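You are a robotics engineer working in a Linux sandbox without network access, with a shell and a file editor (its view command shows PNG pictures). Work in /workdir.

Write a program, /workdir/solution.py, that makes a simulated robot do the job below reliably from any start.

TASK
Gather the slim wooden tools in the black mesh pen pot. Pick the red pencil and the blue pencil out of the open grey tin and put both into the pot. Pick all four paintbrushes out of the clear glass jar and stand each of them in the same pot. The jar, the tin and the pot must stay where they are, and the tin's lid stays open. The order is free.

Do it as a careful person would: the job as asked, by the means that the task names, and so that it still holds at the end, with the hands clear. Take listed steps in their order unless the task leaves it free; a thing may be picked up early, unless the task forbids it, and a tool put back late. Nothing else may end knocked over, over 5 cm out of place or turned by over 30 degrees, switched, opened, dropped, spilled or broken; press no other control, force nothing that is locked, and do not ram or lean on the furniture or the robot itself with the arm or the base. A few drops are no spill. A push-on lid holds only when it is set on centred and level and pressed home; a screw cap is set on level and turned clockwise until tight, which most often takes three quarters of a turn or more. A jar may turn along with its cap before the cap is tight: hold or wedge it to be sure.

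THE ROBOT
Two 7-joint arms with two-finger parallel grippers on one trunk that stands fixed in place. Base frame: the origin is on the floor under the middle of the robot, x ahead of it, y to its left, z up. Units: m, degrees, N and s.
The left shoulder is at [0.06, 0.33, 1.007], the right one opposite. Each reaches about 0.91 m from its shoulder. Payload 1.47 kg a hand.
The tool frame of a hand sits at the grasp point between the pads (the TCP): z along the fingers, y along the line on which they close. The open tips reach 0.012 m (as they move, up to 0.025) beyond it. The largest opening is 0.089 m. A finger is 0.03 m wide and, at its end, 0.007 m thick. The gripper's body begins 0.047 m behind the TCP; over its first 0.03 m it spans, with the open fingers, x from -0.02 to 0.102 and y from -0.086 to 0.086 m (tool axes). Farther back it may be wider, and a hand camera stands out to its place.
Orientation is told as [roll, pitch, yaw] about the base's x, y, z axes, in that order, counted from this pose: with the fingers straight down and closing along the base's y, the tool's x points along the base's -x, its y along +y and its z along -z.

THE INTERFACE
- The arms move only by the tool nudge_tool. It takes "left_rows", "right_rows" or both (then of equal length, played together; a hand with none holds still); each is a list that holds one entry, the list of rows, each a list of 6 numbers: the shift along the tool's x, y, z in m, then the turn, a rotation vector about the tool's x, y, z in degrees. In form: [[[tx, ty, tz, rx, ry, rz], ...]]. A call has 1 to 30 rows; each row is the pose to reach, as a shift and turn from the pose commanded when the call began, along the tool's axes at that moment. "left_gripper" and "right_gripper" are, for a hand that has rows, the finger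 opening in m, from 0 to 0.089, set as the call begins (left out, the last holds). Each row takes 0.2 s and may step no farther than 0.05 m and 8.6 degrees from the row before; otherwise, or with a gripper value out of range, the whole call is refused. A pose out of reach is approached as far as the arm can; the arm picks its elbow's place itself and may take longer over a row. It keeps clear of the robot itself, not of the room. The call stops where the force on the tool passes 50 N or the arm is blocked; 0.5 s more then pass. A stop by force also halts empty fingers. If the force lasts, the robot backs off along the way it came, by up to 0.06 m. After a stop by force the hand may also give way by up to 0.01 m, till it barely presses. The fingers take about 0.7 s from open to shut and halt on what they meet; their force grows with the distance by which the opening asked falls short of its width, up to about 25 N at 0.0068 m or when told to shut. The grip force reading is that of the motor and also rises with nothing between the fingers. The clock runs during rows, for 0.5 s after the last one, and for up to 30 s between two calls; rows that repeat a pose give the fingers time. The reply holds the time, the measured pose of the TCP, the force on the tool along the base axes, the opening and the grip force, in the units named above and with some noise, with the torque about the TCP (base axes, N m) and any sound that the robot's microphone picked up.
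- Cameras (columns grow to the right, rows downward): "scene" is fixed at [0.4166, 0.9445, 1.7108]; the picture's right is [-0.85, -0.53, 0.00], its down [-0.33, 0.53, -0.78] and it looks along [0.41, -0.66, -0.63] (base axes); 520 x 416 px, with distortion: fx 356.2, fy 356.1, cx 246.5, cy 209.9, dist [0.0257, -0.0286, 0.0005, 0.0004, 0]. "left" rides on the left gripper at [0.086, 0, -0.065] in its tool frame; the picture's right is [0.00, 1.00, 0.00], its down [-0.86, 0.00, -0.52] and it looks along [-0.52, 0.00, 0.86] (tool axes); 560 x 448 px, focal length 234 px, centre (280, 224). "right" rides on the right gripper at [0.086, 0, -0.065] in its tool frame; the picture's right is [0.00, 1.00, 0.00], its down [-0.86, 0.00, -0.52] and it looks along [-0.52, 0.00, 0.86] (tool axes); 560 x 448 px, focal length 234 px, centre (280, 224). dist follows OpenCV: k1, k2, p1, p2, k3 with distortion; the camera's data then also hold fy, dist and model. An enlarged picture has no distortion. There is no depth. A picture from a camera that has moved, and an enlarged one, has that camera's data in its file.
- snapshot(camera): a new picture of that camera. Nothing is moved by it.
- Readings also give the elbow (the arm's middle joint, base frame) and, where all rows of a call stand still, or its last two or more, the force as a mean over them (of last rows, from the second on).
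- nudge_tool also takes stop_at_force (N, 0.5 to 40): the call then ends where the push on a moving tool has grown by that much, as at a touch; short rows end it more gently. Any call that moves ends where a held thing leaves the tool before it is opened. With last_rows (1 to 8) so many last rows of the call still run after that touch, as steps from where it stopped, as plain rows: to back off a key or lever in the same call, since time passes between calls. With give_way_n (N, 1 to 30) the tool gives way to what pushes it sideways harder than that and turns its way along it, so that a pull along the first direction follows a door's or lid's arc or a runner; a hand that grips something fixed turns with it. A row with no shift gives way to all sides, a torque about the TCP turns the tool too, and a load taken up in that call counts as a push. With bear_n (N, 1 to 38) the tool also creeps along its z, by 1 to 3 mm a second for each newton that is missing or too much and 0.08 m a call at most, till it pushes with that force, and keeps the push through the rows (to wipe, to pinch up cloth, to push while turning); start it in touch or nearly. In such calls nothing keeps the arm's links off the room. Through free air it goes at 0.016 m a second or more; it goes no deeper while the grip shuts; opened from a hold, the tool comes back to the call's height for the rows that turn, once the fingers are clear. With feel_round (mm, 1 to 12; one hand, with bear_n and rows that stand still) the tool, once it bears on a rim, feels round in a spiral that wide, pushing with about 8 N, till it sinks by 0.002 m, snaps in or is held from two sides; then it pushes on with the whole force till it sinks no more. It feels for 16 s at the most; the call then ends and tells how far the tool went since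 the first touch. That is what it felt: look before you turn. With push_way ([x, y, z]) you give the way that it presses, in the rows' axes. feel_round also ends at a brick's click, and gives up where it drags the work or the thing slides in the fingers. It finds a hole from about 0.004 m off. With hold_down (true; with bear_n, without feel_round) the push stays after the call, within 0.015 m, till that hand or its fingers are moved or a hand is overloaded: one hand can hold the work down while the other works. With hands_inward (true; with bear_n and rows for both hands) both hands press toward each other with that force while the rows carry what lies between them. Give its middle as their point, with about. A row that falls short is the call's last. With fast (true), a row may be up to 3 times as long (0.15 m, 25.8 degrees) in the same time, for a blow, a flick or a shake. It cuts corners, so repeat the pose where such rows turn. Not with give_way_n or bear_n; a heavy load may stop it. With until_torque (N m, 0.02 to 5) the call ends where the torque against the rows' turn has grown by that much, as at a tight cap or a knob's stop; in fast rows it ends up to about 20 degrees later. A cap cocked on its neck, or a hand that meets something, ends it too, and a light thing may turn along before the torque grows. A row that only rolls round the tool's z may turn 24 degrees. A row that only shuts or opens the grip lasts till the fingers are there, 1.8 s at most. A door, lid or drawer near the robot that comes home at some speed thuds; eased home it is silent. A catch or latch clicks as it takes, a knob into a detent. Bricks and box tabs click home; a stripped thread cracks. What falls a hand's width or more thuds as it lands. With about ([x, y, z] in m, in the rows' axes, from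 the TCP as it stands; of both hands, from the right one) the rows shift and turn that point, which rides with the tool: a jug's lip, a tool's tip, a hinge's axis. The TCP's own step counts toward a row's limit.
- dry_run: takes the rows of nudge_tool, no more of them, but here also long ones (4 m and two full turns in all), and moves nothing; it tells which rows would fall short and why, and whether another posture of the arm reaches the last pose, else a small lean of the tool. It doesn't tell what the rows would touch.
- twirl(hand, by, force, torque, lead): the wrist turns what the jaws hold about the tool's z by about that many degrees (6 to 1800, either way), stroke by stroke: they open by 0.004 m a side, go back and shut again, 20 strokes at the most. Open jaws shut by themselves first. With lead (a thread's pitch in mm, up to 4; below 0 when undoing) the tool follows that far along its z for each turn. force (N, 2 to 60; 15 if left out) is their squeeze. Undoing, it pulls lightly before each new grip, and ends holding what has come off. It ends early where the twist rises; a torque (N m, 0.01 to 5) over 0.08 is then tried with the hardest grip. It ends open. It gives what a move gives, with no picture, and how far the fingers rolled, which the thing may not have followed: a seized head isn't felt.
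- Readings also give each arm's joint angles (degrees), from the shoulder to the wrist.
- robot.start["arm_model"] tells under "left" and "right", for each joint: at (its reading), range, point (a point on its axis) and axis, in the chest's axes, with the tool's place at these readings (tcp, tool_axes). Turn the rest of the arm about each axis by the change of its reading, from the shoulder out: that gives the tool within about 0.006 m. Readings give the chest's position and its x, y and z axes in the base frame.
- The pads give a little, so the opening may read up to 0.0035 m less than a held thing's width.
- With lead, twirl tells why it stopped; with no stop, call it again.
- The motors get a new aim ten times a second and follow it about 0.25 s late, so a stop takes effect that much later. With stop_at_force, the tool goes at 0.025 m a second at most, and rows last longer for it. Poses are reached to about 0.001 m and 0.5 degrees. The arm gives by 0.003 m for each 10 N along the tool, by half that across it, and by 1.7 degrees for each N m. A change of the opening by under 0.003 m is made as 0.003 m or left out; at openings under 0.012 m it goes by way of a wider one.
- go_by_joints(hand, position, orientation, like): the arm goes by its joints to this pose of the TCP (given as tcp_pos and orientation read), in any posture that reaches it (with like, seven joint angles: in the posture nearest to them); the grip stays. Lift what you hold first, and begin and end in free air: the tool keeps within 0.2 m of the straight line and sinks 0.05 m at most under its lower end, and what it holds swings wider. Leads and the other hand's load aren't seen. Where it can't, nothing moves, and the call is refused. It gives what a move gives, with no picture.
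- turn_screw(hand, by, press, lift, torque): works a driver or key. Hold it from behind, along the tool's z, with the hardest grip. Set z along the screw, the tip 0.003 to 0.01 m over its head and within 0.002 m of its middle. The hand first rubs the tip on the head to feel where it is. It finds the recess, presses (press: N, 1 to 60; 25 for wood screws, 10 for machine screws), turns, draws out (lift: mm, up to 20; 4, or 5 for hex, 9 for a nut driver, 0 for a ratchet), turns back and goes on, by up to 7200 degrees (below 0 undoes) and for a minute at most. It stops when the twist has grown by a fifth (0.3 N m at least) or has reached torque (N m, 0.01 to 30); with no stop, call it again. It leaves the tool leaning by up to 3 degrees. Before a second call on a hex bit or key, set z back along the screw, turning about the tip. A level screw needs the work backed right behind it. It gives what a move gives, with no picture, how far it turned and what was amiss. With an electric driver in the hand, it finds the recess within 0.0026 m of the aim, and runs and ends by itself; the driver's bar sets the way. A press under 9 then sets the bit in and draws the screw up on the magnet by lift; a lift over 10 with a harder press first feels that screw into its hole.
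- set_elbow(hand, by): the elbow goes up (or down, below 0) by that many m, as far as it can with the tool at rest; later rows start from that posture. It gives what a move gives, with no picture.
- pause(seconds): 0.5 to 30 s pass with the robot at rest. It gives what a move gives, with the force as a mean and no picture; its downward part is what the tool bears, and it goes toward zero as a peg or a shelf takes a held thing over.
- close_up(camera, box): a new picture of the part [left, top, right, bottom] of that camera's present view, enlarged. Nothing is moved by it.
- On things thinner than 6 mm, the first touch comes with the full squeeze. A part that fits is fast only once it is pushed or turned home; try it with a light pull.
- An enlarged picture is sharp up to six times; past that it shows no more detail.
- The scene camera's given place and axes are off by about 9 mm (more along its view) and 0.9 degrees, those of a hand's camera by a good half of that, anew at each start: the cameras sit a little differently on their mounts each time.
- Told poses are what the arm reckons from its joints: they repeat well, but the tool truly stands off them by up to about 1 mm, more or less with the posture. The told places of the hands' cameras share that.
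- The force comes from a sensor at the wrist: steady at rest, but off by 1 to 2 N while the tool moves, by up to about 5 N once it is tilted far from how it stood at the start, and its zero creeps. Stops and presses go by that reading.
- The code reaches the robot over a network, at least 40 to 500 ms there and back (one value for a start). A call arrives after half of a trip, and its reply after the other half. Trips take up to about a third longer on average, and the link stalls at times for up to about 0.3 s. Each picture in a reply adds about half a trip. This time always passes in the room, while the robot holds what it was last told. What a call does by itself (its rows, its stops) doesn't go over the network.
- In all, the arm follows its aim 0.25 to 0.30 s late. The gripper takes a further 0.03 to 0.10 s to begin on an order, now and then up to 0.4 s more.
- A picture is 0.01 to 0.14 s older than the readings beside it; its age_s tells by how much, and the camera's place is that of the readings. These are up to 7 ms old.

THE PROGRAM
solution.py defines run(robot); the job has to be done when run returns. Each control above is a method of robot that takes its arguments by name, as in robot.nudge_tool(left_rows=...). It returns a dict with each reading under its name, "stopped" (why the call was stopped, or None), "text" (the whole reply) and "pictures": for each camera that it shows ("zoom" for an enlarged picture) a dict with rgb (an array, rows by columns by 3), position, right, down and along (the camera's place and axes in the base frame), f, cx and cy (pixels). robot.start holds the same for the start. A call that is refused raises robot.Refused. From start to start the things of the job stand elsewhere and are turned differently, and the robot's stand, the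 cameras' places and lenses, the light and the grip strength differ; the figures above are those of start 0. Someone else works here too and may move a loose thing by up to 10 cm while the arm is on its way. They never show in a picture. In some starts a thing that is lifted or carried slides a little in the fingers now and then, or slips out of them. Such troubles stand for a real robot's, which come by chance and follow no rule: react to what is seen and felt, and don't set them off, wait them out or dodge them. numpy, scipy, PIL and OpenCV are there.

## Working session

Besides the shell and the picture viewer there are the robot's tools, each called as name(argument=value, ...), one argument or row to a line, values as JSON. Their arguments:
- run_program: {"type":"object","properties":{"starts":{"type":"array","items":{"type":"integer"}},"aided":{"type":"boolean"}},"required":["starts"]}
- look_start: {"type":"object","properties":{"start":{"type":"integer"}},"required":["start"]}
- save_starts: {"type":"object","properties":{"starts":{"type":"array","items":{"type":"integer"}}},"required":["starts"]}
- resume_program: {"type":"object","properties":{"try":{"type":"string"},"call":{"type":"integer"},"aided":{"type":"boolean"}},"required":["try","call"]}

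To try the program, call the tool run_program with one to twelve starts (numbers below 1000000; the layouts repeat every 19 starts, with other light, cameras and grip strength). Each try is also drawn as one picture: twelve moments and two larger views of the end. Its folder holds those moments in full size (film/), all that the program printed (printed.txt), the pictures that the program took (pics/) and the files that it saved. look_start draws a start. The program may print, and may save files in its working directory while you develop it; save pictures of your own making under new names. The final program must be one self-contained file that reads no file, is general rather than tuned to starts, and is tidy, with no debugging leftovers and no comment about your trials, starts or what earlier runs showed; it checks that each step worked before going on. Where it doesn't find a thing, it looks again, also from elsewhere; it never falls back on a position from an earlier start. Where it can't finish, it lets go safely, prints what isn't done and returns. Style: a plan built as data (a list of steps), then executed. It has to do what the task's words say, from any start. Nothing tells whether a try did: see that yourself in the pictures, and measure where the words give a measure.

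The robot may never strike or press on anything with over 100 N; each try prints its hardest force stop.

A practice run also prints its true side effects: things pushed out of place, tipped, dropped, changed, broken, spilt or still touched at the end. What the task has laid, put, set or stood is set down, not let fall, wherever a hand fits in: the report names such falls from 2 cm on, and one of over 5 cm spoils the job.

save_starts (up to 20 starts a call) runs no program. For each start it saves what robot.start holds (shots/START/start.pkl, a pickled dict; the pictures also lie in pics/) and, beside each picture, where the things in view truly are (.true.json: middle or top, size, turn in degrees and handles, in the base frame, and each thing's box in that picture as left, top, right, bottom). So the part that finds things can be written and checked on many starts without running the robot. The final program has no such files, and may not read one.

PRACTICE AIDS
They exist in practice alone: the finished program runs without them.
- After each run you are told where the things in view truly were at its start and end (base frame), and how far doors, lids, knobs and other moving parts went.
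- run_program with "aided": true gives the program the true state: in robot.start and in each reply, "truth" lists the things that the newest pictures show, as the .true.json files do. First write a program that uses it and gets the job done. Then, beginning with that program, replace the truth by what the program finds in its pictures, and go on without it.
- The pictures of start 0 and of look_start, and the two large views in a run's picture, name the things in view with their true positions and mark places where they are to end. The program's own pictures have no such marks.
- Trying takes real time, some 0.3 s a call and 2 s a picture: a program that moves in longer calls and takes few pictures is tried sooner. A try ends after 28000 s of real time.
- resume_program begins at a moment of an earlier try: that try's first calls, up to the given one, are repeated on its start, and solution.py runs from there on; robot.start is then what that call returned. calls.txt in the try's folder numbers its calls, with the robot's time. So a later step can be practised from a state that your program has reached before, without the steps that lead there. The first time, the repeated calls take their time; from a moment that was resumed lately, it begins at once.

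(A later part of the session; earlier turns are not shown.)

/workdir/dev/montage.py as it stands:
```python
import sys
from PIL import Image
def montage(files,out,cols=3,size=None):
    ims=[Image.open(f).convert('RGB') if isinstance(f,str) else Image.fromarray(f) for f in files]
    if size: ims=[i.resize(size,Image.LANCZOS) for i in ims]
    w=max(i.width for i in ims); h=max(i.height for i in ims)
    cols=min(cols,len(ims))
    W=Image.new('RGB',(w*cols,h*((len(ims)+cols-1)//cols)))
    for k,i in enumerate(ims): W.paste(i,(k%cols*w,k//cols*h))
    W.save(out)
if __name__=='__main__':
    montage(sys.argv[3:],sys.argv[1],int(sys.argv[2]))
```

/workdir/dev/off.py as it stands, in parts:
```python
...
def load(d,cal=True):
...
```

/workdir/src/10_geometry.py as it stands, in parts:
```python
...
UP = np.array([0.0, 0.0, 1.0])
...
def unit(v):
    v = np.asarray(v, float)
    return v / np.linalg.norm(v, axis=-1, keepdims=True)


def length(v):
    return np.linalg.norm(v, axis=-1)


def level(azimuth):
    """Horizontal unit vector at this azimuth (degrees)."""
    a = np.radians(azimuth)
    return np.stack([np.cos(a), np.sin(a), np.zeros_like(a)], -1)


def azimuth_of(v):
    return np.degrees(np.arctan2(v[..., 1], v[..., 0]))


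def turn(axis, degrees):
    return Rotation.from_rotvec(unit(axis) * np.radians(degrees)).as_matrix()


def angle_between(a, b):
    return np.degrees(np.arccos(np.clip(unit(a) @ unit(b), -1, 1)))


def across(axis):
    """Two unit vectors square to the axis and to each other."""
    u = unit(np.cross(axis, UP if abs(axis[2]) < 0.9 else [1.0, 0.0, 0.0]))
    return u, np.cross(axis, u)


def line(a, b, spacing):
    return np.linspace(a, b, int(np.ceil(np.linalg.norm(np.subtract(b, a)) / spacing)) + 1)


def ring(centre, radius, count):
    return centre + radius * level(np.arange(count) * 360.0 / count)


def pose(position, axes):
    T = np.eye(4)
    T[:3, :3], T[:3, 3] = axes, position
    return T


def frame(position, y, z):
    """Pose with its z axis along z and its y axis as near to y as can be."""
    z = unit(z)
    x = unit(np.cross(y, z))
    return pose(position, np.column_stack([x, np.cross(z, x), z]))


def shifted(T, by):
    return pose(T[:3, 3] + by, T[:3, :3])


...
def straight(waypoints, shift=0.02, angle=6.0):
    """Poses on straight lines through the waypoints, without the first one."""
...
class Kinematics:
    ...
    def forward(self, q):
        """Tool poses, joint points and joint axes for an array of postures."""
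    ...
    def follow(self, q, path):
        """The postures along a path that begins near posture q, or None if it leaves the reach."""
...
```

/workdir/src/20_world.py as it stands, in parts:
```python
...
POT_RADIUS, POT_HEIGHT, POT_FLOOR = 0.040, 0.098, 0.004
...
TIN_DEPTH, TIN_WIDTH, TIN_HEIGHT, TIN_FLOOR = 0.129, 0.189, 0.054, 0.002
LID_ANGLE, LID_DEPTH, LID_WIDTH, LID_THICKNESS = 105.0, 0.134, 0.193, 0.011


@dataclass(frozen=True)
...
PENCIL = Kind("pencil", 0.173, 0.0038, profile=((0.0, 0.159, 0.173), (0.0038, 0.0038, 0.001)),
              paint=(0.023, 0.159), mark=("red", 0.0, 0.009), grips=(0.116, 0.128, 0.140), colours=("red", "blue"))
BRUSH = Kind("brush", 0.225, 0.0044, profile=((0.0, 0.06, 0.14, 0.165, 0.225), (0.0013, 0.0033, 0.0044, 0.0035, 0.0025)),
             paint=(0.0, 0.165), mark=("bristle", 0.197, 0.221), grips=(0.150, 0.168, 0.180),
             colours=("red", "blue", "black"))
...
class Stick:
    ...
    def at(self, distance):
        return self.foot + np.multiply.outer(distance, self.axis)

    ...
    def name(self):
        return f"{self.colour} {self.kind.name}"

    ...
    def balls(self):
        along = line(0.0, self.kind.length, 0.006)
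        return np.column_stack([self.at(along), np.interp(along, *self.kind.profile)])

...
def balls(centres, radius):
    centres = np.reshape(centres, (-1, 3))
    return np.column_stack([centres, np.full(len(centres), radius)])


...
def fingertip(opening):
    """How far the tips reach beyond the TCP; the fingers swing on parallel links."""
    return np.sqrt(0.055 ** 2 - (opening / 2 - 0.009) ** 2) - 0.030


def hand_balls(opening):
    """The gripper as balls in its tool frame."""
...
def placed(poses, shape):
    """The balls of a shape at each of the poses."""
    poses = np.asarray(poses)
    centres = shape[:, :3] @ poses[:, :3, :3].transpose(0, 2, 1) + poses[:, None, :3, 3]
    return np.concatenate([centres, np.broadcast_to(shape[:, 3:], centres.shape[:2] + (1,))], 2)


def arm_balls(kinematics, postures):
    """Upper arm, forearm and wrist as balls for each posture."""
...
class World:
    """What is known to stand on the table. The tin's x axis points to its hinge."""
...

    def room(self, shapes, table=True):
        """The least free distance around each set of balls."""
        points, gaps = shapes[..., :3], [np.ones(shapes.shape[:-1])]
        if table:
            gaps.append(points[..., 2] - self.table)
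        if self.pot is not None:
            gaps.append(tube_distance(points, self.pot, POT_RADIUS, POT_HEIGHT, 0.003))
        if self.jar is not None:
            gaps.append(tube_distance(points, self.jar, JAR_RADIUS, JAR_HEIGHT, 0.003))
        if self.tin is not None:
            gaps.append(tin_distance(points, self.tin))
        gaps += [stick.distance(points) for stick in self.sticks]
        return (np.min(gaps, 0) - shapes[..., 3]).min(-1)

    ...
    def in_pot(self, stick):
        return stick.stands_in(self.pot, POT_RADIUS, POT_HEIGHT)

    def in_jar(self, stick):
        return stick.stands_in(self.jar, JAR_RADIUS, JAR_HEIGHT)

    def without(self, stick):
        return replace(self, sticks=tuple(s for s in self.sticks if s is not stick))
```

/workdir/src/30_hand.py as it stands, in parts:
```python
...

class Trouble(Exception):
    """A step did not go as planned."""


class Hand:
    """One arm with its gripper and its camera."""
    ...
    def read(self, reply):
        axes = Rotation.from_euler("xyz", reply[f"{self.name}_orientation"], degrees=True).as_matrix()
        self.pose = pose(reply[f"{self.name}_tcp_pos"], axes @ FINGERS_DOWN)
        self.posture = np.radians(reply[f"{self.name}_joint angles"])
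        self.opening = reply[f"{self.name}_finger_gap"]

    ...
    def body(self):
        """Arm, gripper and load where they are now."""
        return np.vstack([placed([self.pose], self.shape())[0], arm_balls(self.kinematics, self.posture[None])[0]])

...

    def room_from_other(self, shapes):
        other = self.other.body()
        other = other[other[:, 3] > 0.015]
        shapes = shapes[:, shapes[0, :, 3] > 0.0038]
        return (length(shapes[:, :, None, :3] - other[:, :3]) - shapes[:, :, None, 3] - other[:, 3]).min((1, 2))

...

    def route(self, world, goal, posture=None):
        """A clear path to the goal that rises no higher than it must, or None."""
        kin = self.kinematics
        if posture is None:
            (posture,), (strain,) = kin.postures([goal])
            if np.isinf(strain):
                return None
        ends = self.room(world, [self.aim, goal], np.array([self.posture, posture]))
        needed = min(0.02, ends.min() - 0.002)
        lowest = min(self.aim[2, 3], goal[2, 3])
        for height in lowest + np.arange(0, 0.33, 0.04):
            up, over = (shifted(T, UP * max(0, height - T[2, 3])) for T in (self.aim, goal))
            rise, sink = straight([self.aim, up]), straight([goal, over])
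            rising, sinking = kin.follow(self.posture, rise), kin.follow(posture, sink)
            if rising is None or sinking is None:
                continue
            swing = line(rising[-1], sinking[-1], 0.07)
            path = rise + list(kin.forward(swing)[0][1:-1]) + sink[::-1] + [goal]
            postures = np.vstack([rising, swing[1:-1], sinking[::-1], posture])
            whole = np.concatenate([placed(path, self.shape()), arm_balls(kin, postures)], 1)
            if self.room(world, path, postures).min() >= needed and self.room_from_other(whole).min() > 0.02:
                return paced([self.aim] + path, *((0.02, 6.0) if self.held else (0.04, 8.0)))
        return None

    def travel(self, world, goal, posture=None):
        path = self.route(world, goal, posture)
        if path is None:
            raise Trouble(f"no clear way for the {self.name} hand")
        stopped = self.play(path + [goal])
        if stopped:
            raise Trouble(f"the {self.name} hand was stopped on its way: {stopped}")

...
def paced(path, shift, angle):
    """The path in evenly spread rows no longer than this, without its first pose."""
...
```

View /workdir/start0/pics/000_scene.png

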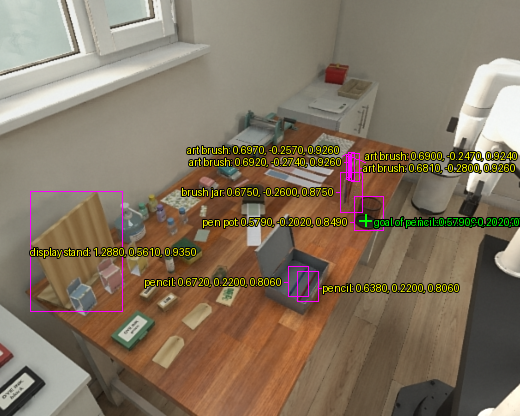

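```bash
cd /workdir && ls runs/005_start1 runs/005_start1/pics | head -80; cat runs/005_start1/log.txt | head -40; cat dev/t_s.py dev/t_f.py; python3 -c "
import pickle
d=pickle.load(open('runs/005_start1/data.pkl','rb'))
for t in d['truth']: print(t)
print(d['start'].keys())
"
```

```text
runs/005_start1:
cal.pkl
calls.txt
data.pkl
film
film.png
log.txt
pics
printed.txt
solution.py

runs/005_start1/pics:
000_left.json
000_left.png
000_right.json
000_right.png
000_scene.json
000_scene.png
004_left.json
004_left.png
006_left.json
006_left.png
009_left.json
009_left.png
011_left.json
011_left.png
015_left.json
015_left.png
019_right.json
019_right.png
021_right.json
021_right.png
024_right.json
024_right.png
026_right.json
026_right.png
030_right.json
030_right.png
031_scene.json
031_scene.png
033_zoom.json
033_zoom.png
036_zoom.json
036_zoom.png
038_zoom.json
038_zoom.png
041_zoom.json
041_zoom.png
043_zoom.json
043_zoom.png
046_zoom.json
046_zoom.png
050_zoom.json
050_zoom.png
052_zoom.json
052_zoom.png
053_scene.json
053_scene.png
  play right t=4.0 [0.4198, -0.4503, 1.1701] miss 0.4mm 0.2deg gap 0.0888 F [0.0, -0.1, 0.0] [24, -25, -38, 104, -1, 92, -72]  
     planned [ -3.9 -19.1 -18.8 103.4   8.8  92.5 -81.2]
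  play left t=5.9 [0.5203, 0.2006, 1.1602] miss 0.7mm 0.3deg gap 0.0888 F [-0.2, 0.1, 0.4] [52, 4, -38, 82, 2, 95, -136]  
     planned [ 1.460e+01  3.100e+00  1.200e+00  8.140e+01 -1.000e-01  9.550e+01
 -1.342e+02]
  play left t=8.4 [0.6, 0.1603, 1.1592] miss 0.9mm 0.0deg gap 0.0888 F [0.1, -0.2, 0.0] [40, 31, -43, 48, 22, 107, -82]  
     planned [ 15.6  26.5   3.4  49.   -1.6 104.5 -71.8]
  play left t=11.8 [0.6201, 0.2394, 1.1598] miss 0.6mm 0.1deg gap 0.0888 F [0.2, 0.0, -0.1] [77, -2, -65, 95, -8, 61, 14]  
     planned [11.9 -0.9 -1.1 95.3 -5.2 61.1 12.3]
  play left t=15.1 [0.5798, 0.2001, 1.1597] miss 0.4mm 0.4deg gap 0.0888 F [0.2, 0.0, 0.0] [55, 29, -66, 62, 27, 105, 89]  
     planned [ 16.8  16.9  -3.7  63.3   1.1  99.8 103.4]
  play left t=19.9 [0.5169, 0.2756, 1.1553] miss 0.4mm 0.1deg gap 0.0888 F [-0.2, -0.2, 0.0] [44, -9, -51, 100, 31, 86, -67]  
  play left t=21.4 [0.5001, 0.2697, 1.1606] miss 0.7mm 0.1deg gap 0.0888 F [0.0, -0.1, 0.1] [46, -17, -48, 106, 27, 81, -86]  
     planned [  2.3 -10.6 -13.4 105.3  37.6  86.6 -93.6]
  play left t=23.3 [0.4197, 0.4509, 1.1708] miss 1.2mm 0.1deg gap 0.0888 F [0.2, -0.3, 0.0] [27, -26, -40, 103, -2, 92, -71]  
     planned [ -3.9 -19.1 -18.8 103.4   8.8  92.5 -81.2]
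  play right t=26.5 [0.5199, -0.1996, 1.1588] miss 1.3mm 0.3deg gap 0.0888 F [-0.2, -0.1, -0.3] [42, 4, -28, 81, 2, 96, -136]  
     planned [ 1.460e+01  3.100e+00  1.200e+00  8.140e+01 -1.000e-01  9.550e+01
 -1.342e+02]
  play right t=29.1 [0.6001, -0.1599, 1.1596] miss 0.4mm 0.3deg gap 0.0888 F [0.2, -0.2, -0.1] [35, 30, -34, 48, 17, 107, -80]  
     planned [ 15.6  26.6   3.4  49.   -1.6 104.5 -71.8]
  play right t=32.5 [0.6197, -0.2396, 1.1594] miss 0.8mm 0.1deg gap 0.0888 F [0.3, -0.8, -0.2] [60, -1, -48, 95, -6, 61, 13]  
     planned [11.9 -0.9 -1.1 95.3 -5.2 61.1 12.3]
  play right t=35.8 [0.5798, -0.1992, 1.16] miss 0.8mm 0.2deg gap 0.0888 F [0.1, -0.1, 0.3] [50, 23, -53, 63, 19, 102, 93]  
     planned [ 16.8  17.   -3.7  63.3   1.1  99.8 103.4]
  play right t=40.5 [0.5152, -0.2711, 1.1571] miss 0.8mm 0.3deg gap 0.0888 F [-0.8, 0.1, -0.4] [37, -9, -44, 100, 31, 86, -67]  
  play right t=42.0 [0.4995, -0.2698, 1.1604] miss 0.7mm 0.2deg gap 0.0888 F [-0.7, 0.2, 0.1] [38, -15, -43, 106, 30, 82, -88]  
     planned [  2.3 -10.6 -13.3 105.3  37.6  86.6 -93.7]
  play right t=45.7 [0.5055, -0.3556, 1.099] miss 0.4mm 0.2deg gap 0.0888 F [-1.0, -0.5, 0.3] [14, -28, -30, 134, 43, 51, -10]  
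True
  play right t=50.4 [0.4606, -0.3026, 1.0986] miss 0.8mm 0.2deg gap 0.0888 F [-1.2, -0.8, -0.1] [32, -53, -33, 154, 1, 27, -110]  
True
  play right t=52.9 [0.4955, -0.1234, 1.133] miss 0.6mm 0.3deg gap 0.0888 F [-0.2, -1.3, -0.1] [13, -14, 24, 114, -32, 66, -43]  
True
  play left t=56.5 [0.5396, 0.0555, 1.1411] miss 0.9mm 0.2deg gap 0.0888 F [0.1, -0.1, -0.2] [40, -13, -17, 122, 56, 38, 0]  
True
  play left t=58.9 [0.4586, 0.2847, 1.1076] miss 0.5mm 0.3deg gap 0.0888 F [0.2, -0.1, -0.3] [20, -37, -26, 139, 32, 54, -2]  
True
  play right t=63.4 [0.4589, -0.0999, 1.1061] miss 0.6mm 0.3deg gap 0.0888 F [-0.9, 0.1, -0.1] [17, -30, 5, 139, 46, 37, 11]  
True
exec(open('/workdir/dev/off.py').read())
ims=[]
mm=lambda v:np.round(1000*np.asarray(v)).astype(int).tolist()
ALL=[];CLEAR_ENOUGH=0.1
for k,d in enumerate(DIRS):
    hands,pics,tr,table=load(d); t0=time.time()
    G=lambda t:[p for p in pics if p.tag==t]
    jt=np.r_[tr['art brush'][0,:2]-[0.006,-0.02],0.8]
    B=find_sticks(G('jar'),column(jt,0.055,0.02,0.19),[(BRUSH,c) for c in BRUSH.colours]*3); t1=time.time()
    tt=np.r_[tr['pencil'][-1,:2],table]
    P=find_sticks(G('tin'),plan_grid(table+0.006,0.001,around(tt,0.11)).reshape(-1,3),[(PENCIL,c) for c in PENCIL.colours]*2,within=UP)
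    print(d[-7:],'%.1f %.1f'%(t1-t0,time.time()-t1),' '.join('%s %.2f %s%s'%(s.colour,s.score,mm(s.foot-jt),mm(s.at(.165)-jt)) for s in sorted(B,key=lambda s:s.top[1])),'\n        ',' '.join('%s %.2f %s %.1f'%(s.colour,s.score,mm(s.middle-tt),azimuth_of(s.axis)) for s in P))
    ALL.append(B)
    if k in(8,11): ims+=[draw(p,B) for p in G('jar')[1:]]
montage(ims,'dev/m.png',3)
exec(open('/workdir/dev/off.py').read())
ims=[]
mm=lambda v:np.round(1000*np.asarray(v),1)
for k,d in enumerate(DIRS):
    hands,pics,tr,table=load(d); t0=time.time()
    S=[p for p in pics if p.tag=='survey']; G=lambda t:[p for p in pics if p.tag==t]
    pot,ps=find_vessel(S,pot_score,table,BENCH,0.005); t1=time.time()
    pot2,ps2=find_vessel(G('pot'),pot_score,table,around(pot,0.03),0.003)
    b,bs=find_bunch(S,table); t2=time.time()
    jt=tr['art brush'][0,:2]-[0.006,-0.02]
    jar,js=find_vessel(G('jar'),jar_score,table,around(b,0.05),0.002); t3=time.time()
    tin,ts=find_tin(S,table); t4=time.time()
    tin2,ts2=refine_tin(G('tin'),tin,0.009)
    tt=tr['pencil'][-1,:2]
    print(d[-7:],'pot',mm(pot[:2]-tr['pen pot'][0]),'%.2f'%ps,mm(pot2[:2]-tr['pen pot'][0]),'%.2f'%ps2,'| bunch',mm(b[:2]-jt),'%.3f'%bs,'jar',mm(jar[:2]-jt),'%.2f'%js,'| tin',mm(tin[:2,3]-tt),'%.1f %.2f'%(azimuth_of(tin[:3,0]),ts),mm(tin2[:2,3]-tt),'%.1f %.2f'%(azimuth_of(tin2[:3,0]),ts2),'t',np.round(np.diff([t0,t1,t2,t3,t4]),1))
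    if k==3:
        ims=[draw(p,pts=carry(tin2,tin_edges()[0])) for p in G('tin')]+[draw(G('pot')[0],pts=ring(pot2+UP*(POT_HEIGHT-.002),POT_RADIUS-.0015,60))]
montage(ims,'dev/m.png',3)
{'name': 'art brush', 'centre': [0.631, -0.23, 0.926], 'size': [0.225, 0.009, 0.01], 'yaw': -72.0, 'tilt': 84, 'foot_top_z': [0.814, 1.039]}
{'name': 'pen pot', 'top': [0.556, 0.093, 0.804], 'size': [0.055, 0.055], 'yaw': -180.0}
{'name': 'display stand', 'centre': [1.253, 0.605, 0.935], 'size': [0.25, 0.125, 0.27], 'yaw': -90.0, 'tilt': 0, 'foot_top_z': [0.8, 1.07]}
{'name': 'art brush', 'centre': [0.642, -0.224, 0.926], 'size': [0.225, 0.009, 0.01], 'yaw': -40.0, 'tilt': 87, 'foot_top_z': [0.814, 1.039]}
{'name': 'art brush', 'centre': [0.647, -0.207, 0.926], 'size': [0.225, 0.009, 0.01], 'yaw': 7.0, 'tilt': 90, 'foot_top_z': [0.814, 1.039]}
{'name': 'art brush', 'centre': [0.64, -0.197, 0.924], 'size': [0.225, 0.009, 0.01], 'yaw': 4.0, 'tilt': 95, 'foot_top_z': [0.813, 1.036]}
{'name': 'pencil', 'centre': [0.622, 0.27, 0.806], 'size': [0.172, 0.008, 0.008], 'yaw': -90.0, 'tilt': 0, 'foot_top_z': [0.802, 0.81]}
{'name': 'pencil', 'centre': [0.588, 0.27, 0.806], 'size': [0.172, 0.008, 0.008], 'yaw': -90.0, 'tilt': 0, 'foot_top_z': [0.802, 0.81]}
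{'name': 'brush jar', 'centre': [0.625, -0.21, 0.875], 'size': [0.064, 0.062, 0.15], 'yaw': -90.0, 'tilt': 0, 'foot_top_z': [0.8, 0.95]}
{'name': 'cash tin lid', 'centre': [0.706, 0.27, 0.924], 'handles': [[0.716, 0.27, 0.985]], 'moves': 'turns', 'axis': [0.0, 1.0, 0.0], 'pivot': [0.687, 0.27, 0.854], 'now': 105.0, 'shut_open': [0.0, 105.0]}
{'name': 'cash tin', 'centre': [0.622, 0.27, 0.829], 'size': [0.19, 0.134, 0.058], 'yaw': -90.0, 'tilt': 0, 'foot_top_z': [0.8, 0.857]}
dict_keys(['stopped', 'text', 'time_s', 'left_tcp_pos', 'left_orientation', 'left_wrist_force', 'left_torque', 'left_finger_gap', 'left_gripper_force', 'left_joint angles', 'left_elbow', 'right_tcp_pos', 'right_orientation', 'right_wrist_force', 'right_torque', 'right_finger_gap', 'right_gripper_force', 'right_joint angles', 'right_elbow', 'chest position', 'chest axes', 'truth', 'arm_model'])
```

```bash
cd /workdir && python3 dev/montage.py dev/m.png 3 runs/005_start1/pics/033_zoom.png runs/005_start1/pics/038_zoom.png runs/005_start1/pics/043_zoom.png runs/005_start1/pics/046_zoom.png runs/005_start1/pics/050_zoom.png runs/005_start1/pics/052_zoom.png; python3 -c "
import json,glob
for k in range(19):
    out={}
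    for f in glob.glob(f'shots/{k}/pics/*.true.json'):
        d=json.load(open(f))
        d=d if isinstance(d,list) else d.get('things',d)
        for t in d:
            if t['name'] in('pen pot','brush jar','cash tin'): out[t['name']]=t.get('centre',t.get('top'))[:2]
    print(k,out)
"
```

```text
0 {'pen pot': [0.579, -0.202], 'brush jar': [0.675, -0.26]}
1 {'pen pot': [0.556, 0.093], 'brush jar': [0.625, -0.21]}
2 {'pen pot': [0.664, 0.021], 'brush jar': [0.625, -0.16]}
3 {'pen pot': [0.647, 0.079], 'cash tin': [0.672, 0.27]}
4 {'pen pot': [0.614, -0.044]}
5 {'pen pot': [0.634, -0.064], 'brush jar': [0.625, -0.21], 'cash tin': [0.622, 0.27]}
6 {'pen pot': [0.546, -0.049], 'cash tin': [0.572, 0.22]}
7 {'pen pot': [0.631, -0.065], 'brush jar': [0.575, -0.21], 'cash tin': [0.572, 0.27]}
8 {'pen pot': [0.699, 0.101], 'brush jar': [0.575, -0.21]}
9 {'pen pot': [0.575, -0.178]}
10 {'pen pot': [0.747, 0.133], 'cash tin': [0.622, 0.27]}
11 {'pen pot': [0.547, 0.039], 'cash tin': [0.572, 0.27]}
12 {'pen pot': [0.696, -0.087], 'brush jar': [0.625, -0.21]}
13 {'pen pot': [0.547, -0.095], 'brush jar': [0.625, -0.26]}
14 {'pen pot': [0.741, 0.126]}
15 {}
16 {'pen pot': [0.524, -0.017], 'brush jar': [0.575, -0.16]}
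17 {'pen pot': [0.612, -0.044], 'cash tin': [0.572, 0.27], 'brush jar': [0.575, -0.21]}
18 {'pen pot': [0.671, 0.062], 'cash tin': [0.622, 0.27], 'brush jar': [0.625, -0.21]}
```

View /workdir/dev/m.png

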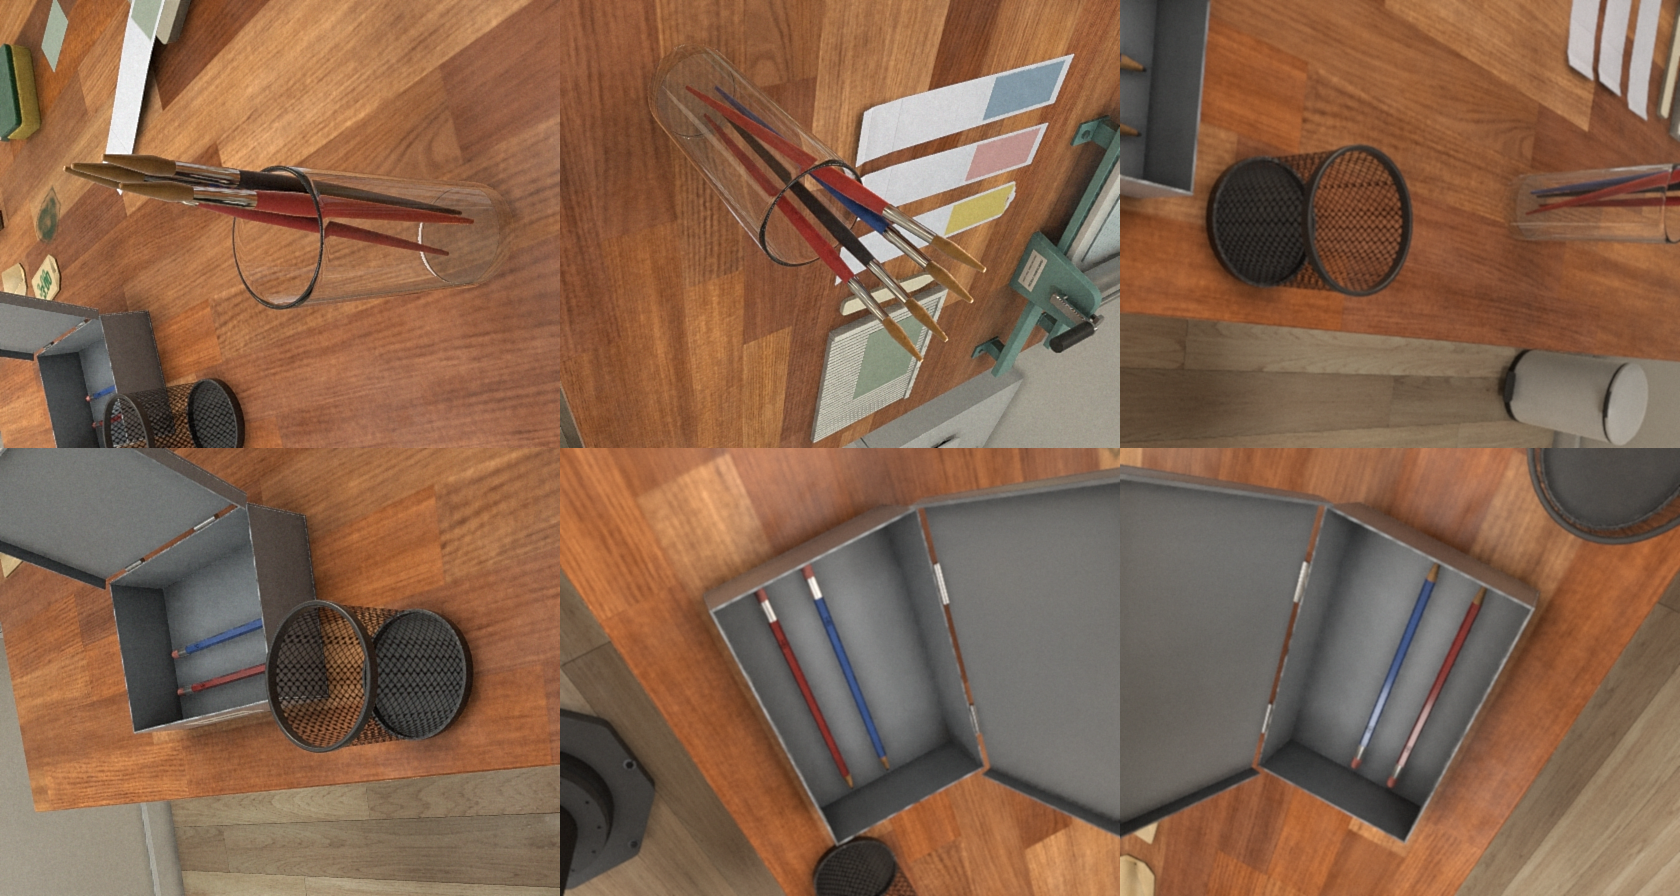

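```bash
cd /workdir && python3 - <<'EOF'
import re
p='src/30_hand.py'; s=open(p).read()
old=s[s.index("    def route(self, world, goal, posture=None):"):s.index("    def travel(self")]
new='''    def route(self, world, goal, posture=None):
        """A clear path up, across and down to the goal, or None. An empty hand crosses above everything."""
        kin = self.kinematics
        if posture is None:
            (posture,), (strain,) = kin.postures([goal])
            if np.isinf(strain):
                return None
        ends = np.minimum(self.room(world, [self.aim, goal], np.array([self.posture, posture])) - 0.003, MARGIN)
        crossing = world if self.held else replace(world, table=world.table + TALLEST - MARGIN)
        for height in (goal[2, 3] if self.held else crossing.table + 0.05) + np.arange(0, 0.25, 0.03):
            up, over = (shifted(T, UP * max(0, height - T[2, 3])) for T in (self.aim, goal))
            rise, sink = straight([self.aim, up]), straight([goal, over])
            rising, sinking = kin.follow(self.posture, rise), kin.follow(posture, sink)
            if rising is None or sinking is None:
                continue
            swinging = line(rising[-1], sinking[-1], 0.05)
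            swing = list(kin.forward(swinging)[0])
            path = rise + swing[1:-1] + sink[::-1] + [goal]
            postures = np.vstack([rising, swinging[1:-1], sinking[::-1], posture])
            if (self.room(crossing, swing, swinging).min() >= MARGIN
                    and self.room(world, rise, rising).min() >= ends[0]
                    and self.room(world, sink, sinking).min() >= ends[1]
                    and self.room_from_other(path, postures).min() >= MARGIN):
                return paced([self.aim] + path, *((0.02, 6.0) if self.held else (0.04, 8.0)))
        return None

'''
s=s.replace(old,new)
old=s[s.index("    def room_from_other(self"):s.index("    def room(self")]
new='''    def room_from_other(self, poses, postures):
        """Free distance to the other arm at each pose."""
        shape, other = self.shape(), self.other.body()
        own = np.concatenate([placed(poses, shape[(shape[:, 3] > 0.006) | (np.arange(len(shape)) % 4 == 0)]),
                              arm_balls(self.kinematics, postures)], 1)
        other = other[(other[:, 3] > 0.015) | (np.arange(len(other)) % 6 == 0)]
        return (length(own[:, :, None, :3] - other[:, :3]) - own[:, :, None, 3] - other[:, 3]).min((1, 2))

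'''
s=s.replace(old,new)
s=s.replace('''class Trouble(Exception):''','''MARGIN = 0.02


class Trouble(Exception):''')
open(p,'w').write(s)

p='src/20_world.py'; s=open(p).read()
s=s.replace("LID_ANGLE, LID_DEPTH, LID_WIDTH, LID_THICKNESS = 105.0, 0.134, 0.193, 0.011\n","LID_ANGLE, LID_DEPTH, LID_WIDTH, LID_THICKNESS = 105.0, 0.134, 0.193, 0.011\nTALLEST = 0.250\n")
open(p,'w').write(s)
EOF
cat > src/60_choose.py <<'EOF'
# ---------------------------------------------------------------- choosing how to take a tool and how to stand it in the pot

PAD_WIDTH = 0.032
WIDE, SHUT, LOOSE = 0.019, 0.008, 0.024   # finger openings: round a tool, on it, and to let it go
SHALLOWEST = 0.003                        # how far the tips pass the axis of a tool that lies flat
APPROACH, RETREAT, HOVER = 0.13, 0.09, 0.05


@dataclass(frozen=True, eq=False)
class Reach:
    """A pose for a hand, with the stick as it then is in the room and in the tool frame."""
    hand: Hand
    pose: np.ndarray
    posture: np.ndarray
    stick: Stick
    held: Stick
    cost: float

    def back(self, distance):
        """The pose this far back along the fingers."""
        return shifted(self.pose, -distance * self.pose[:3, 2])

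    def over_rim(self, height):
        """The pose drawn out along the stick until its foot is this high over the pot's rim."""
        return shifted(self.pose, self.stick.axis / self.stick.axis[2] * (POT_HEIGHT - POT_FLOOR + height))


def lack(have, want):
    return np.maximum(0, want - have)


def all_round(stick, held, step):
    """The tool poses, all round the stick's axis, in which it lies in the hand as `held` does."""
    rolls = np.array([pose(0 * UP, turn(UP, roll)) for roll in range(0, 360, step)])
    return frame(stick.foot, across(stick.axis)[0], stick.axis) @ rolls @ np.linalg.inv(frame(held.foot, [0, 1, 0], held.axis))


def swept(shape, way, distances):
    """The balls of a shape at each of these distances along a way."""
    return np.vstack([shape + np.r_[distance * way, 0] for distance in distances])


def crowding(world, shapes, give):
    """What it costs to take up this room. Vessels are kept clear of; loose tools may yield by `give`."""
    vessels = replace(world, sticks=()).room(shapes, table=False)
    tools = World(sticks=world.sticks).room(shapes, table=False)
    cost = 300 * lack(vessels, 0.008) + 300 * lack(tools, 0.004) + 500 * lack(tools, 0.0)
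    return np.where((vessels > 0.002) & (tools > -give), cost, np.inf)


def easiest(hand, world, poses, costs, count):
    """Of the cheapest poses, those that the arm reaches: (cost, index, posture), the best first."""
    facing = poses[:, :3, 2] @ unit((poses[0, :3, 3] - hand.kinematics.shoulder) * [1, 1, 0] - 0.4 * UP)
    chosen = np.argsort(costs - 2 * facing)[:count]
    postures, strain = hand.kinematics.postures(poses[chosen])
    arm = world.room(arm_balls(hand.kinematics, postures)[:, 7:])
    total = costs[chosen] + strain + np.where(arm > 0.01, 50 * lack(arm, 0.04), np.inf)
    return [(total[i], chosen[i], postures[i]) for i in np.argsort(total) if np.isfinite(total[i])]


def holds(stick):
    """Ways for a stick to lie between the pads: (the stick in the tool frame, bite, cost)."""
    grips = stick.kind.grips
    for grip, slant, bite, way in itertools.product(grips, (-12, 0, 12, 24, 36), (SHALLOWEST, 0.007, 0.010, 0.014), (1, -1)):
        sin, cos = np.sin(np.radians(slant)), np.cos(np.radians(slant))
        axis = np.array([way * cos, 0, -sin])
        depth = fingertip(SHUT) - (bite - PAD_WIDTH / 2 * abs(sin)) / cos
        contact = bite / max(abs(sin) * cos, 0.01)
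        cost = 80 * lack(contact, 0.022) + 250 * lack(bite, 0.012) + 25 * abs(grip - grips[0]) + (way < 0)
        yield replace(stick, foot=depth * UP - grip * axis, axis=axis), bite, cost


def way_out(world, stick):
    """The shift that takes a stick clear of everything around it."""
    way = stick.axis * np.sign(stick.axis[2]) if world.in_jar(stick) or world.in_pot(stick) else UP
    distances = np.arange(0.05, 0.27, 0.01)
    clear = world.without(stick).room(placed([pose(d * way, np.eye(3)) for d in distances], stick.balls())) > MARGIN
    return way * distances[np.flatnonzero(np.r_[True, ~clear[:-1]])[-1]]


def grasps(hands, world, stick, give):
    """Ways to take a stick, the best first."""
    around, options = world.without(stick), []
    open_hand = np.vstack([swept(hand_balls(WIDE), -UP, (0, 0.02, 0.045, 0.08)), hand_balls(SHUT)[:48]])
    floor = world.floor(stick.middle)
    for held, bite, cost in holds(stick):
        poses = all_round(stick, held, 6)
        height = (placed(poses, hand_balls(WIDE)) @ [0, 0, 1, -1]).min(1) - floor
        fits = (poses[:, 2, 2] < 0.1) & (height > (-0.0025 if bite == SHALLOWEST else 0.002))
        if fits.any():
            costs = cost + 300 * lack(height[fits], 0.0) + crowding(around, placed(poses[fits], open_hand), give)
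            options += [(T, held, c) for T, c in zip(poses[fits], costs) if np.isfinite(c)]
    if not options:
        return []
    poses, helds, costs = zip(*options)
    found = [Reach(hand, poses[i], posture, stick, helds[i], cost) for hand in hands
             for cost, i, posture in easiest(hand, around, np.array(poses), np.array(costs), 250)]
    return sorted(found, key=lambda reach: reach.cost)


def slots(world, stick):
    """The best places for a stick in the pot, leaning so that it has little left to settle: (stick, cost)."""
    feet = world.pot + UP * (POT_FLOOR + 0.003) + np.vstack([ring(0 * UP, 0.026, 16), ring(0 * UP, 0.013, 8)])
    mouths = world.pot + UP * POT_HEIGHT + ring(0 * UP, 0.025, 24)
    places = [replace(stick, foot=foot, axis=unit(mouth - foot)) for foot in feet for mouth in mouths
              if length((mouth - foot)[:2]) > 0.022]
    shapes = np.array([np.vstack([s.balls(), balls(s.at(np.arange(0.16, 0.36, 0.006)), 0.004)]) for s in places])
    axes = np.array([s.axis for s in places])
    away = unit(axes[:, :2]) @ unit(world.pot[:2])
    costs = 25 * (axes[:, 2] - axes[:, 2].min()) + 1.5 * (1 - away) + crowding(replace(world, pot=None), shapes, 0.008)
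    return [(places[i], costs[i]) for i in np.argsort(costs)[:70] if np.isfinite(costs[i])]


def placings(hand, world, held, places):
    """Ways for a hand to stand the stick that it holds in one of these places, the best first."""
    shape = np.vstack([swept(hand_balls(LOOSE), -UP, (0, 0.03, 0.06)), swept(hand_balls(SHUT), held.axis, (0, 0.03, 0.06))])
    sight = level(watch_azimuth(hand.other, world.pot))
    options = []
    for place, cost in places:
        poses = all_round(place, held, 15)
        poses = poses[(poses[:, 2, 2] < 0.0) & (np.abs(poses[:, :3, 1] @ sight) > 0.45)]
        if len(poses):
            costs = cost + crowding(world, placed(poses, shape), 0.002) + 3 * lack(np.abs(poses[:, :3, 1] @ sight), 0.75)
            options += [(T, place, c) for T, c in zip(poses, costs) if np.isfinite(c)]
    if not options:
        return
    poses, sticks, costs = zip(*options)
    for cost, i, posture in easiest(hand, world, np.array(poses), np.array(costs), 200)[:40]:
        reach = Reach(hand, poses[i], posture, sticks[i], held, cost)
        if hand.can_go(reach, reach.over_rim(HOVER)) and hand.can_go(reach, reach.back(RETREAT)):
            yield reach


def watch_azimuth(hand, point):
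    """Which way a hand looks at a point from its own side of the robot."""
    return azimuth_of(point) - 65 * hand.side


def best_grasp(hands, world, sticks, give):
    """The best way to take one of these sticks that also lets the hand stand it in the pot, or None."""
    candidates = sorted((g for stick in sticks for g in grasps(hands, world, stick, give)), key=lambda g: g.cost)
    places, ends, best = slots(world, sticks[0]), {}, (np.inf, None)
    for grasp in candidates:
        if len(ends) >= 10 and best[1]:
            break
        key = (grasp.hand, *grasp.held.axis.round(2))
        if key not in ends:
            ends[key] = next((p.cost for p in placings(grasp.hand, world.without(grasp.stick), grasp.held, places)), np.inf)
        if (grasp.cost + ends[key] < best[0] and grasp.hand.can_go(grasp, grasp.back(APPROACH))
                and grasp.hand.can_go(grasp, shifted(grasp.pose, way_out(world, grasp.stick)))):
            best = grasp.cost + ends[key], grasp
    return best[1]
EOF
python3 - <<'EOF'
p='/workdir/src/30_hand.py'; s=open(p).read()
s=s.replace('''    def route(self, world, goal''','''    def can_go(self, reach, goal):
        """Whether the arm gets from a planned pose to the goal in a straight line."""
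        return self.kinematics.follow(reach.posture, straight([reach.pose, goal])) is not None

    def route(self, world, goal''')
open(p,'w').write(s)
p='/workdir/src/20_world.py'; s=open(p).read()
s=s.replace("grips=(0.116, 0.128, 0.140)","grips=(0.128, 0.116, 0.140)").replace("grips=(0.150, 0.168, 0.180)","grips=(0.168, 0.155, 0.180)")
open(p,'w').write(s)
EOF
cat > dev/t_g.py <<'EOF'
exec(open('/workdir/dev/off.py').read())
mm=lambda v:np.round(1000*np.asarray(v)).astype(int).tolist()
def layout(k):
    out={}
    for f in glob.glob(f'/workdir/shots/{k}/pics/*.true.json'):
        d=json.load(open(f)); d=d if isinstance(d,list) else d.get('things',d)
        for t in d: out.setdefault(t['name'],set()).add(tuple(t.get('centre',t.get('top'))[:2]))
    pot=min(out['pen pot']) if 'pen pot' in out else (0.607,0.13)
    if 'cash tin' in out: tin=np.array(min(out['cash tin']))
    elif 'pencil' in out: tin=np.array(max(out['pencil']))
    elif 'brush jar' in out: tin=np.array(min(out['brush jar']))-[.003,-.48]
    else: tin=np.array(min(out['art brush']))-[.006,-.02]-[.003,-.48]
    tin=np.r_[np.round((tin-[.022,.02])/.05)*.05+[.022,.02],.8]; jar=tin+[.003,-.48,0]
    st=[Stick(PENCIL,'blue',tin+[0,.0865,.006],np.array([0,-1.,0])),Stick(PENCIL,'red',tin+[-.034,.0865,.006],np.array([0,-1.,0]))]
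    for c,a,b in [('red',(4,-12,13),(8,-24,178)),('black',(13,-5,14),(20,-17,179)),('blue',(13,5,14),(25,3,178)),('red',(-7,9,13),(24,15,175))]:
        st.append(Stick(BRUSH,c,jar+np.array(a)/1000,unit(np.subtract(b,a))))
    return World(.8,np.r_[pot,.8],jar,pose(tin,np.eye(3)),tuple(st))
def mkhands(k):
    r=types.SimpleNamespace(start=pickle.load(open(f'/workdir/shots/{k}/start.pkl','rb')))
    L,R=Hand(r,'left'),Hand(r,'right'); L.other,R.other=R,L
    return L,R
def desc(g):
    z=g.pose[:3,2]
    return '%s c=%.1f head %.0f down %.0f q=%s'%(g.hand.name[0],g.cost,azimuth_of(z),-np.degrees(np.arcsin(z[2])),np.degrees(g.posture).round().astype(int).tolist())
def hdesc(h):
    grip=-h.foot[0]/h.axis[0]; return 'grip %.0f slant %.0f way %d depth %.0f'%(1000*grip,-np.degrees(np.arcsin(h.axis[2])),np.sign(h.axis[0]),1000*(fingertip(SHUT)-h.at(grip)[2]))
if __name__=='__main__':
  for k in map(int,sys.argv[1:]):
    w=layout(k); hands=mkhands(k); print('layout',k,'pot',w.pot,'tin',w.tin[:2,3])
    for n in range(6):
        t0=time.time()
        todo=[s for s in w.sticks if not w.in_pot(s)]
        todo=[s for s in todo if s.kind is todo[0].kind][:1 if n<2 else 9]
        g=best_grasp(hands,w,todo,0.003)
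        if g is None: print('  none'); break
        t1=time.time(); w2=w.without(g.stick)
        p=next(placings(g.hand,w2,g.held,slots(w2,g.stick)))
        print('  %-11s %.0fs'%(g.stick.name,t1-t0),hdesc(g.held),desc(g),'room %.1f out %.0f'%(1000*w2.room(placed([g.pose],hand_balls(WIDE)),False)[0],1000*length(way_out(w,g.stick))),'\n        ->',desc(p),'lean %.0f to %.0f'%(angle_between(p.stick.axis,UP),azimuth_of(p.stick.axis)),'room %.1f %.1f'%(1000*w2.room(placed([p.pose],hand_balls(LOOSE)))[0],1000*World(sticks=w2.sticks).room(p.stick.balls()[None],False)[0]))
        s=p.stick; mouth=s.at((POT_HEIGHT-.007)/s.axis[2]); d=unit((s.axis*[1,1,0]))
        s=replace(s,foot=s.foot-.003*UP,axis=unit(mouth+.008*d-s.foot+.003*UP))
        w=replace(w2,sticks=w2.sticks+(s,))
EOF
time python3 dev/t_g.py 0 1 10
```

```text
layout 0 pot [ 0.579 -0.202  0.8  ] tin [0.672 0.22 ]
  blue pencil 7s grip 128 slant 12 way 1 depth -0 l c=4.3 head 64 down 77 q=[18, 38, 0, 88, -17, 54, -61] room 4.8 out 80 
        -> l c=1.5 head -7 down 41 q=[63, 41, -18, 81, -45, 30, 80] lean 29 to -7 room 11.4 61.8
  red pencil  7s grip 128 slant 12 way 1 depth -0 l c=4.9 head 116 down 77 q=[17, 41, 2, 80, -11, 69, -67] room 2.8 out 80 
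        -> l c=2.3 head -4 down 40 q=[63, 40, -17, 82, -49, 33, 86] lean 28 to -4 room 3.9 2.6
  black brush 20s grip 180 slant 36 way 1 depth 6 r c=2.5 head 45 down 35 q=[-7, 12, 1, 112, 73, 42, -97] room 2.8 out 250 
        -> r c=1.2 head -16 down 61 q=[16, 3, -2, 119, -25, 35, 46] lean 25 to -10 room 14.9 4.4
  red brush   16s grip 168 slant 36 way 1 depth 6 r c=1.7 head -34 down 40 q=[19, 10, -7, 115, -67, 36, 100] room 4.7 out 160 
        -> r c=2.3 head -22 down 57 q=[22, 5, -1, 119, -38, 37, 60] lean 22 to -1 room 17.4 3.4
  blue brush  13s grip 168 slant 36 way 1 depth 6 r c=1.7 head 75 down 37 q=[-18, 29, 9, 87, 53, 70, -102] room 3.7 out 240 
        -> r c=3.6 head -18 down 55 q=[15, 0, 0, 126, -40, 29, 59] lean 19 to -6 room 11.5 0.8
  red brush   10s grip 168 slant 36 way 1 depth 6 r c=1.1 head 40 down 46 q=[-2, 12, 5, 111, 54, 31, -73] room 3.9 out 170 
        -> r c=4.1 head 48 down 63 q=[12, 4, 2, 119, 26, 37, -53] lean 27 to 48 room 12.1 -1.3
layout 1 pot [0.556 0.093 0.8  ] tin [0.622 0.27 ]
  blue pencil 5s grip 116 slant 12 way 1 depth -0 l c=4.6 head 64 down 77 q=[14, 26, -1, 107, -18, 45, -63] room 4.8 out 80 
        -> l c=2.2 head 26 down 41 q=[36, 10, 1, 123, -70, 45, 114] lean 29 to 26 room 7.6 101.0
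  red pencil  3s grip 128 slant 12 way -1 depth -0 l c=5.2 head 134 down 73 q=[22, 34, -9, 92, -4, 69, 105] room 8.8 out 80 
        -> l c=2.3 head 23 down 39 q=[34, 10, 2, 122, -73, 45, -67] lean 27 to 23 room 5.2 2.5
  black brush 20s grip 180 slant 36 way 1 depth 6 r c=2.6 head 45 down 35 q=[4, 2, -3, 123, 78, 36, -99] room 2.8 out 250 
        -> r c=1.3 head 46 down 60 q=[35, 24, 7, 94, 0, 32, -1] lean 24 to 37 room 18.9 4.7
  red brush   16s grip 168 slant 36 way 1 depth 6 l c=1.2 head -9 down 38 q=[61, 44, -17, 69, -41, 34, 67] room 11.0 out 160 
        -> l c=2.7 head 11 down 56 q=[29, 6, 0, 117, -38, 36, 72] lean 20 to 20 room 14.2 3.1
  blue brush  14s grip 168 slant 36 way 1 depth 6 r c=1.7 head 75 down 37 q=[-10, 18, 4, 103, 59, 65, -106] room 3.7 out 240 
        -> r c=3.5 head 4 down 62 q=[43, 22, -3, 96, -23, 41, 65] lean 27 to -22 room 5.9 -1.3
  red brush   9s grip 168 slant 36 way 1 depth 6 l c=0.8 head -16 down 46 q=[54, 39, -12, 76, -27, 30, 56] room 13.3 out 170 
        -> l c=3.5 head -32 down 63 q=[24, 5, 5, 120, 3, 27, -22] lean 28 to -60 room 14.4 -1.0
layout 10 pot [0.747 0.133 0.8  ] tin [0.622 0.27 ]
  blue pencil 6s grip 128 slant 12 way 1 depth -0 l c=4.3 head 64 down 77 q=[15, 27, 0, 106, -18, 46, -62] room 4.8 out 80 
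        -> l c=1.8 head 31 down 40 q=[40, 40, -21, 83, -47, 38, 81] lean 29 to 11 room 6.6 143.1
  red pencil  5s grip 128 slant 12 way 1 depth -0 l c=3.8 head 134 down 73 q=[13, 34, 2, 91, -10, 70, -71] room 8.8 out 80 
        -> l c=2.9 head 37 down 30 q=[42, 42, -21, 82, -60, 46, 89] lean 24 to -8 room 4.3 7.0
  blue brush  17s grip 168 slant 24 way 1 depth 8 l c=2.7 head -80 down 25 q=[11, 47, 37, 77, 53, 26, -89] room 1.6 out 240 
        -> l c=2.6 head 12 down 47 q=[31, 31, -19, 91, -28, 23, 55] lean 23 to 18 room 8.2 3.4
  red brush   14s grip 168 slant 36 way 1 depth 6 l c=0.8 head -16 down 46 q=[54, 39, -12, 76, -27, 30, 56] room 8.4 out 170 
        -> l c=2.0 head -10 down 54 q=[19, 33, -4, 84, -3, 27, 21] lean 20 to 20 room 7.4 7.1
  black brush 11s grip 168 slant 36 way 1 depth 6 r c=2.3 head 45 down 35 q=[3, 3, -2, 124, 80, 36, -101] room 3.3 out 250 
        -> r c=3.9 head 16 down 46 q=[41, 43, -12, 73, -14, 23, 52] lean 19 to -51 room 41.8 3.5
  red brush   8s grip 168 slant 36 way 1 depth 6 l c=0.8 head -78 down 40 q=[23, 45, 25, 70, 27, 32, -61] room 16.3 out 160 
        -> l c=2.2 head -18 down 55 q=[16, 32, 1, 85, 1, 27, 3] lean 19 to -6 room 4.9 4.2
real	3m34.471s
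user	3m29.332s
sys	0m5.224s
```

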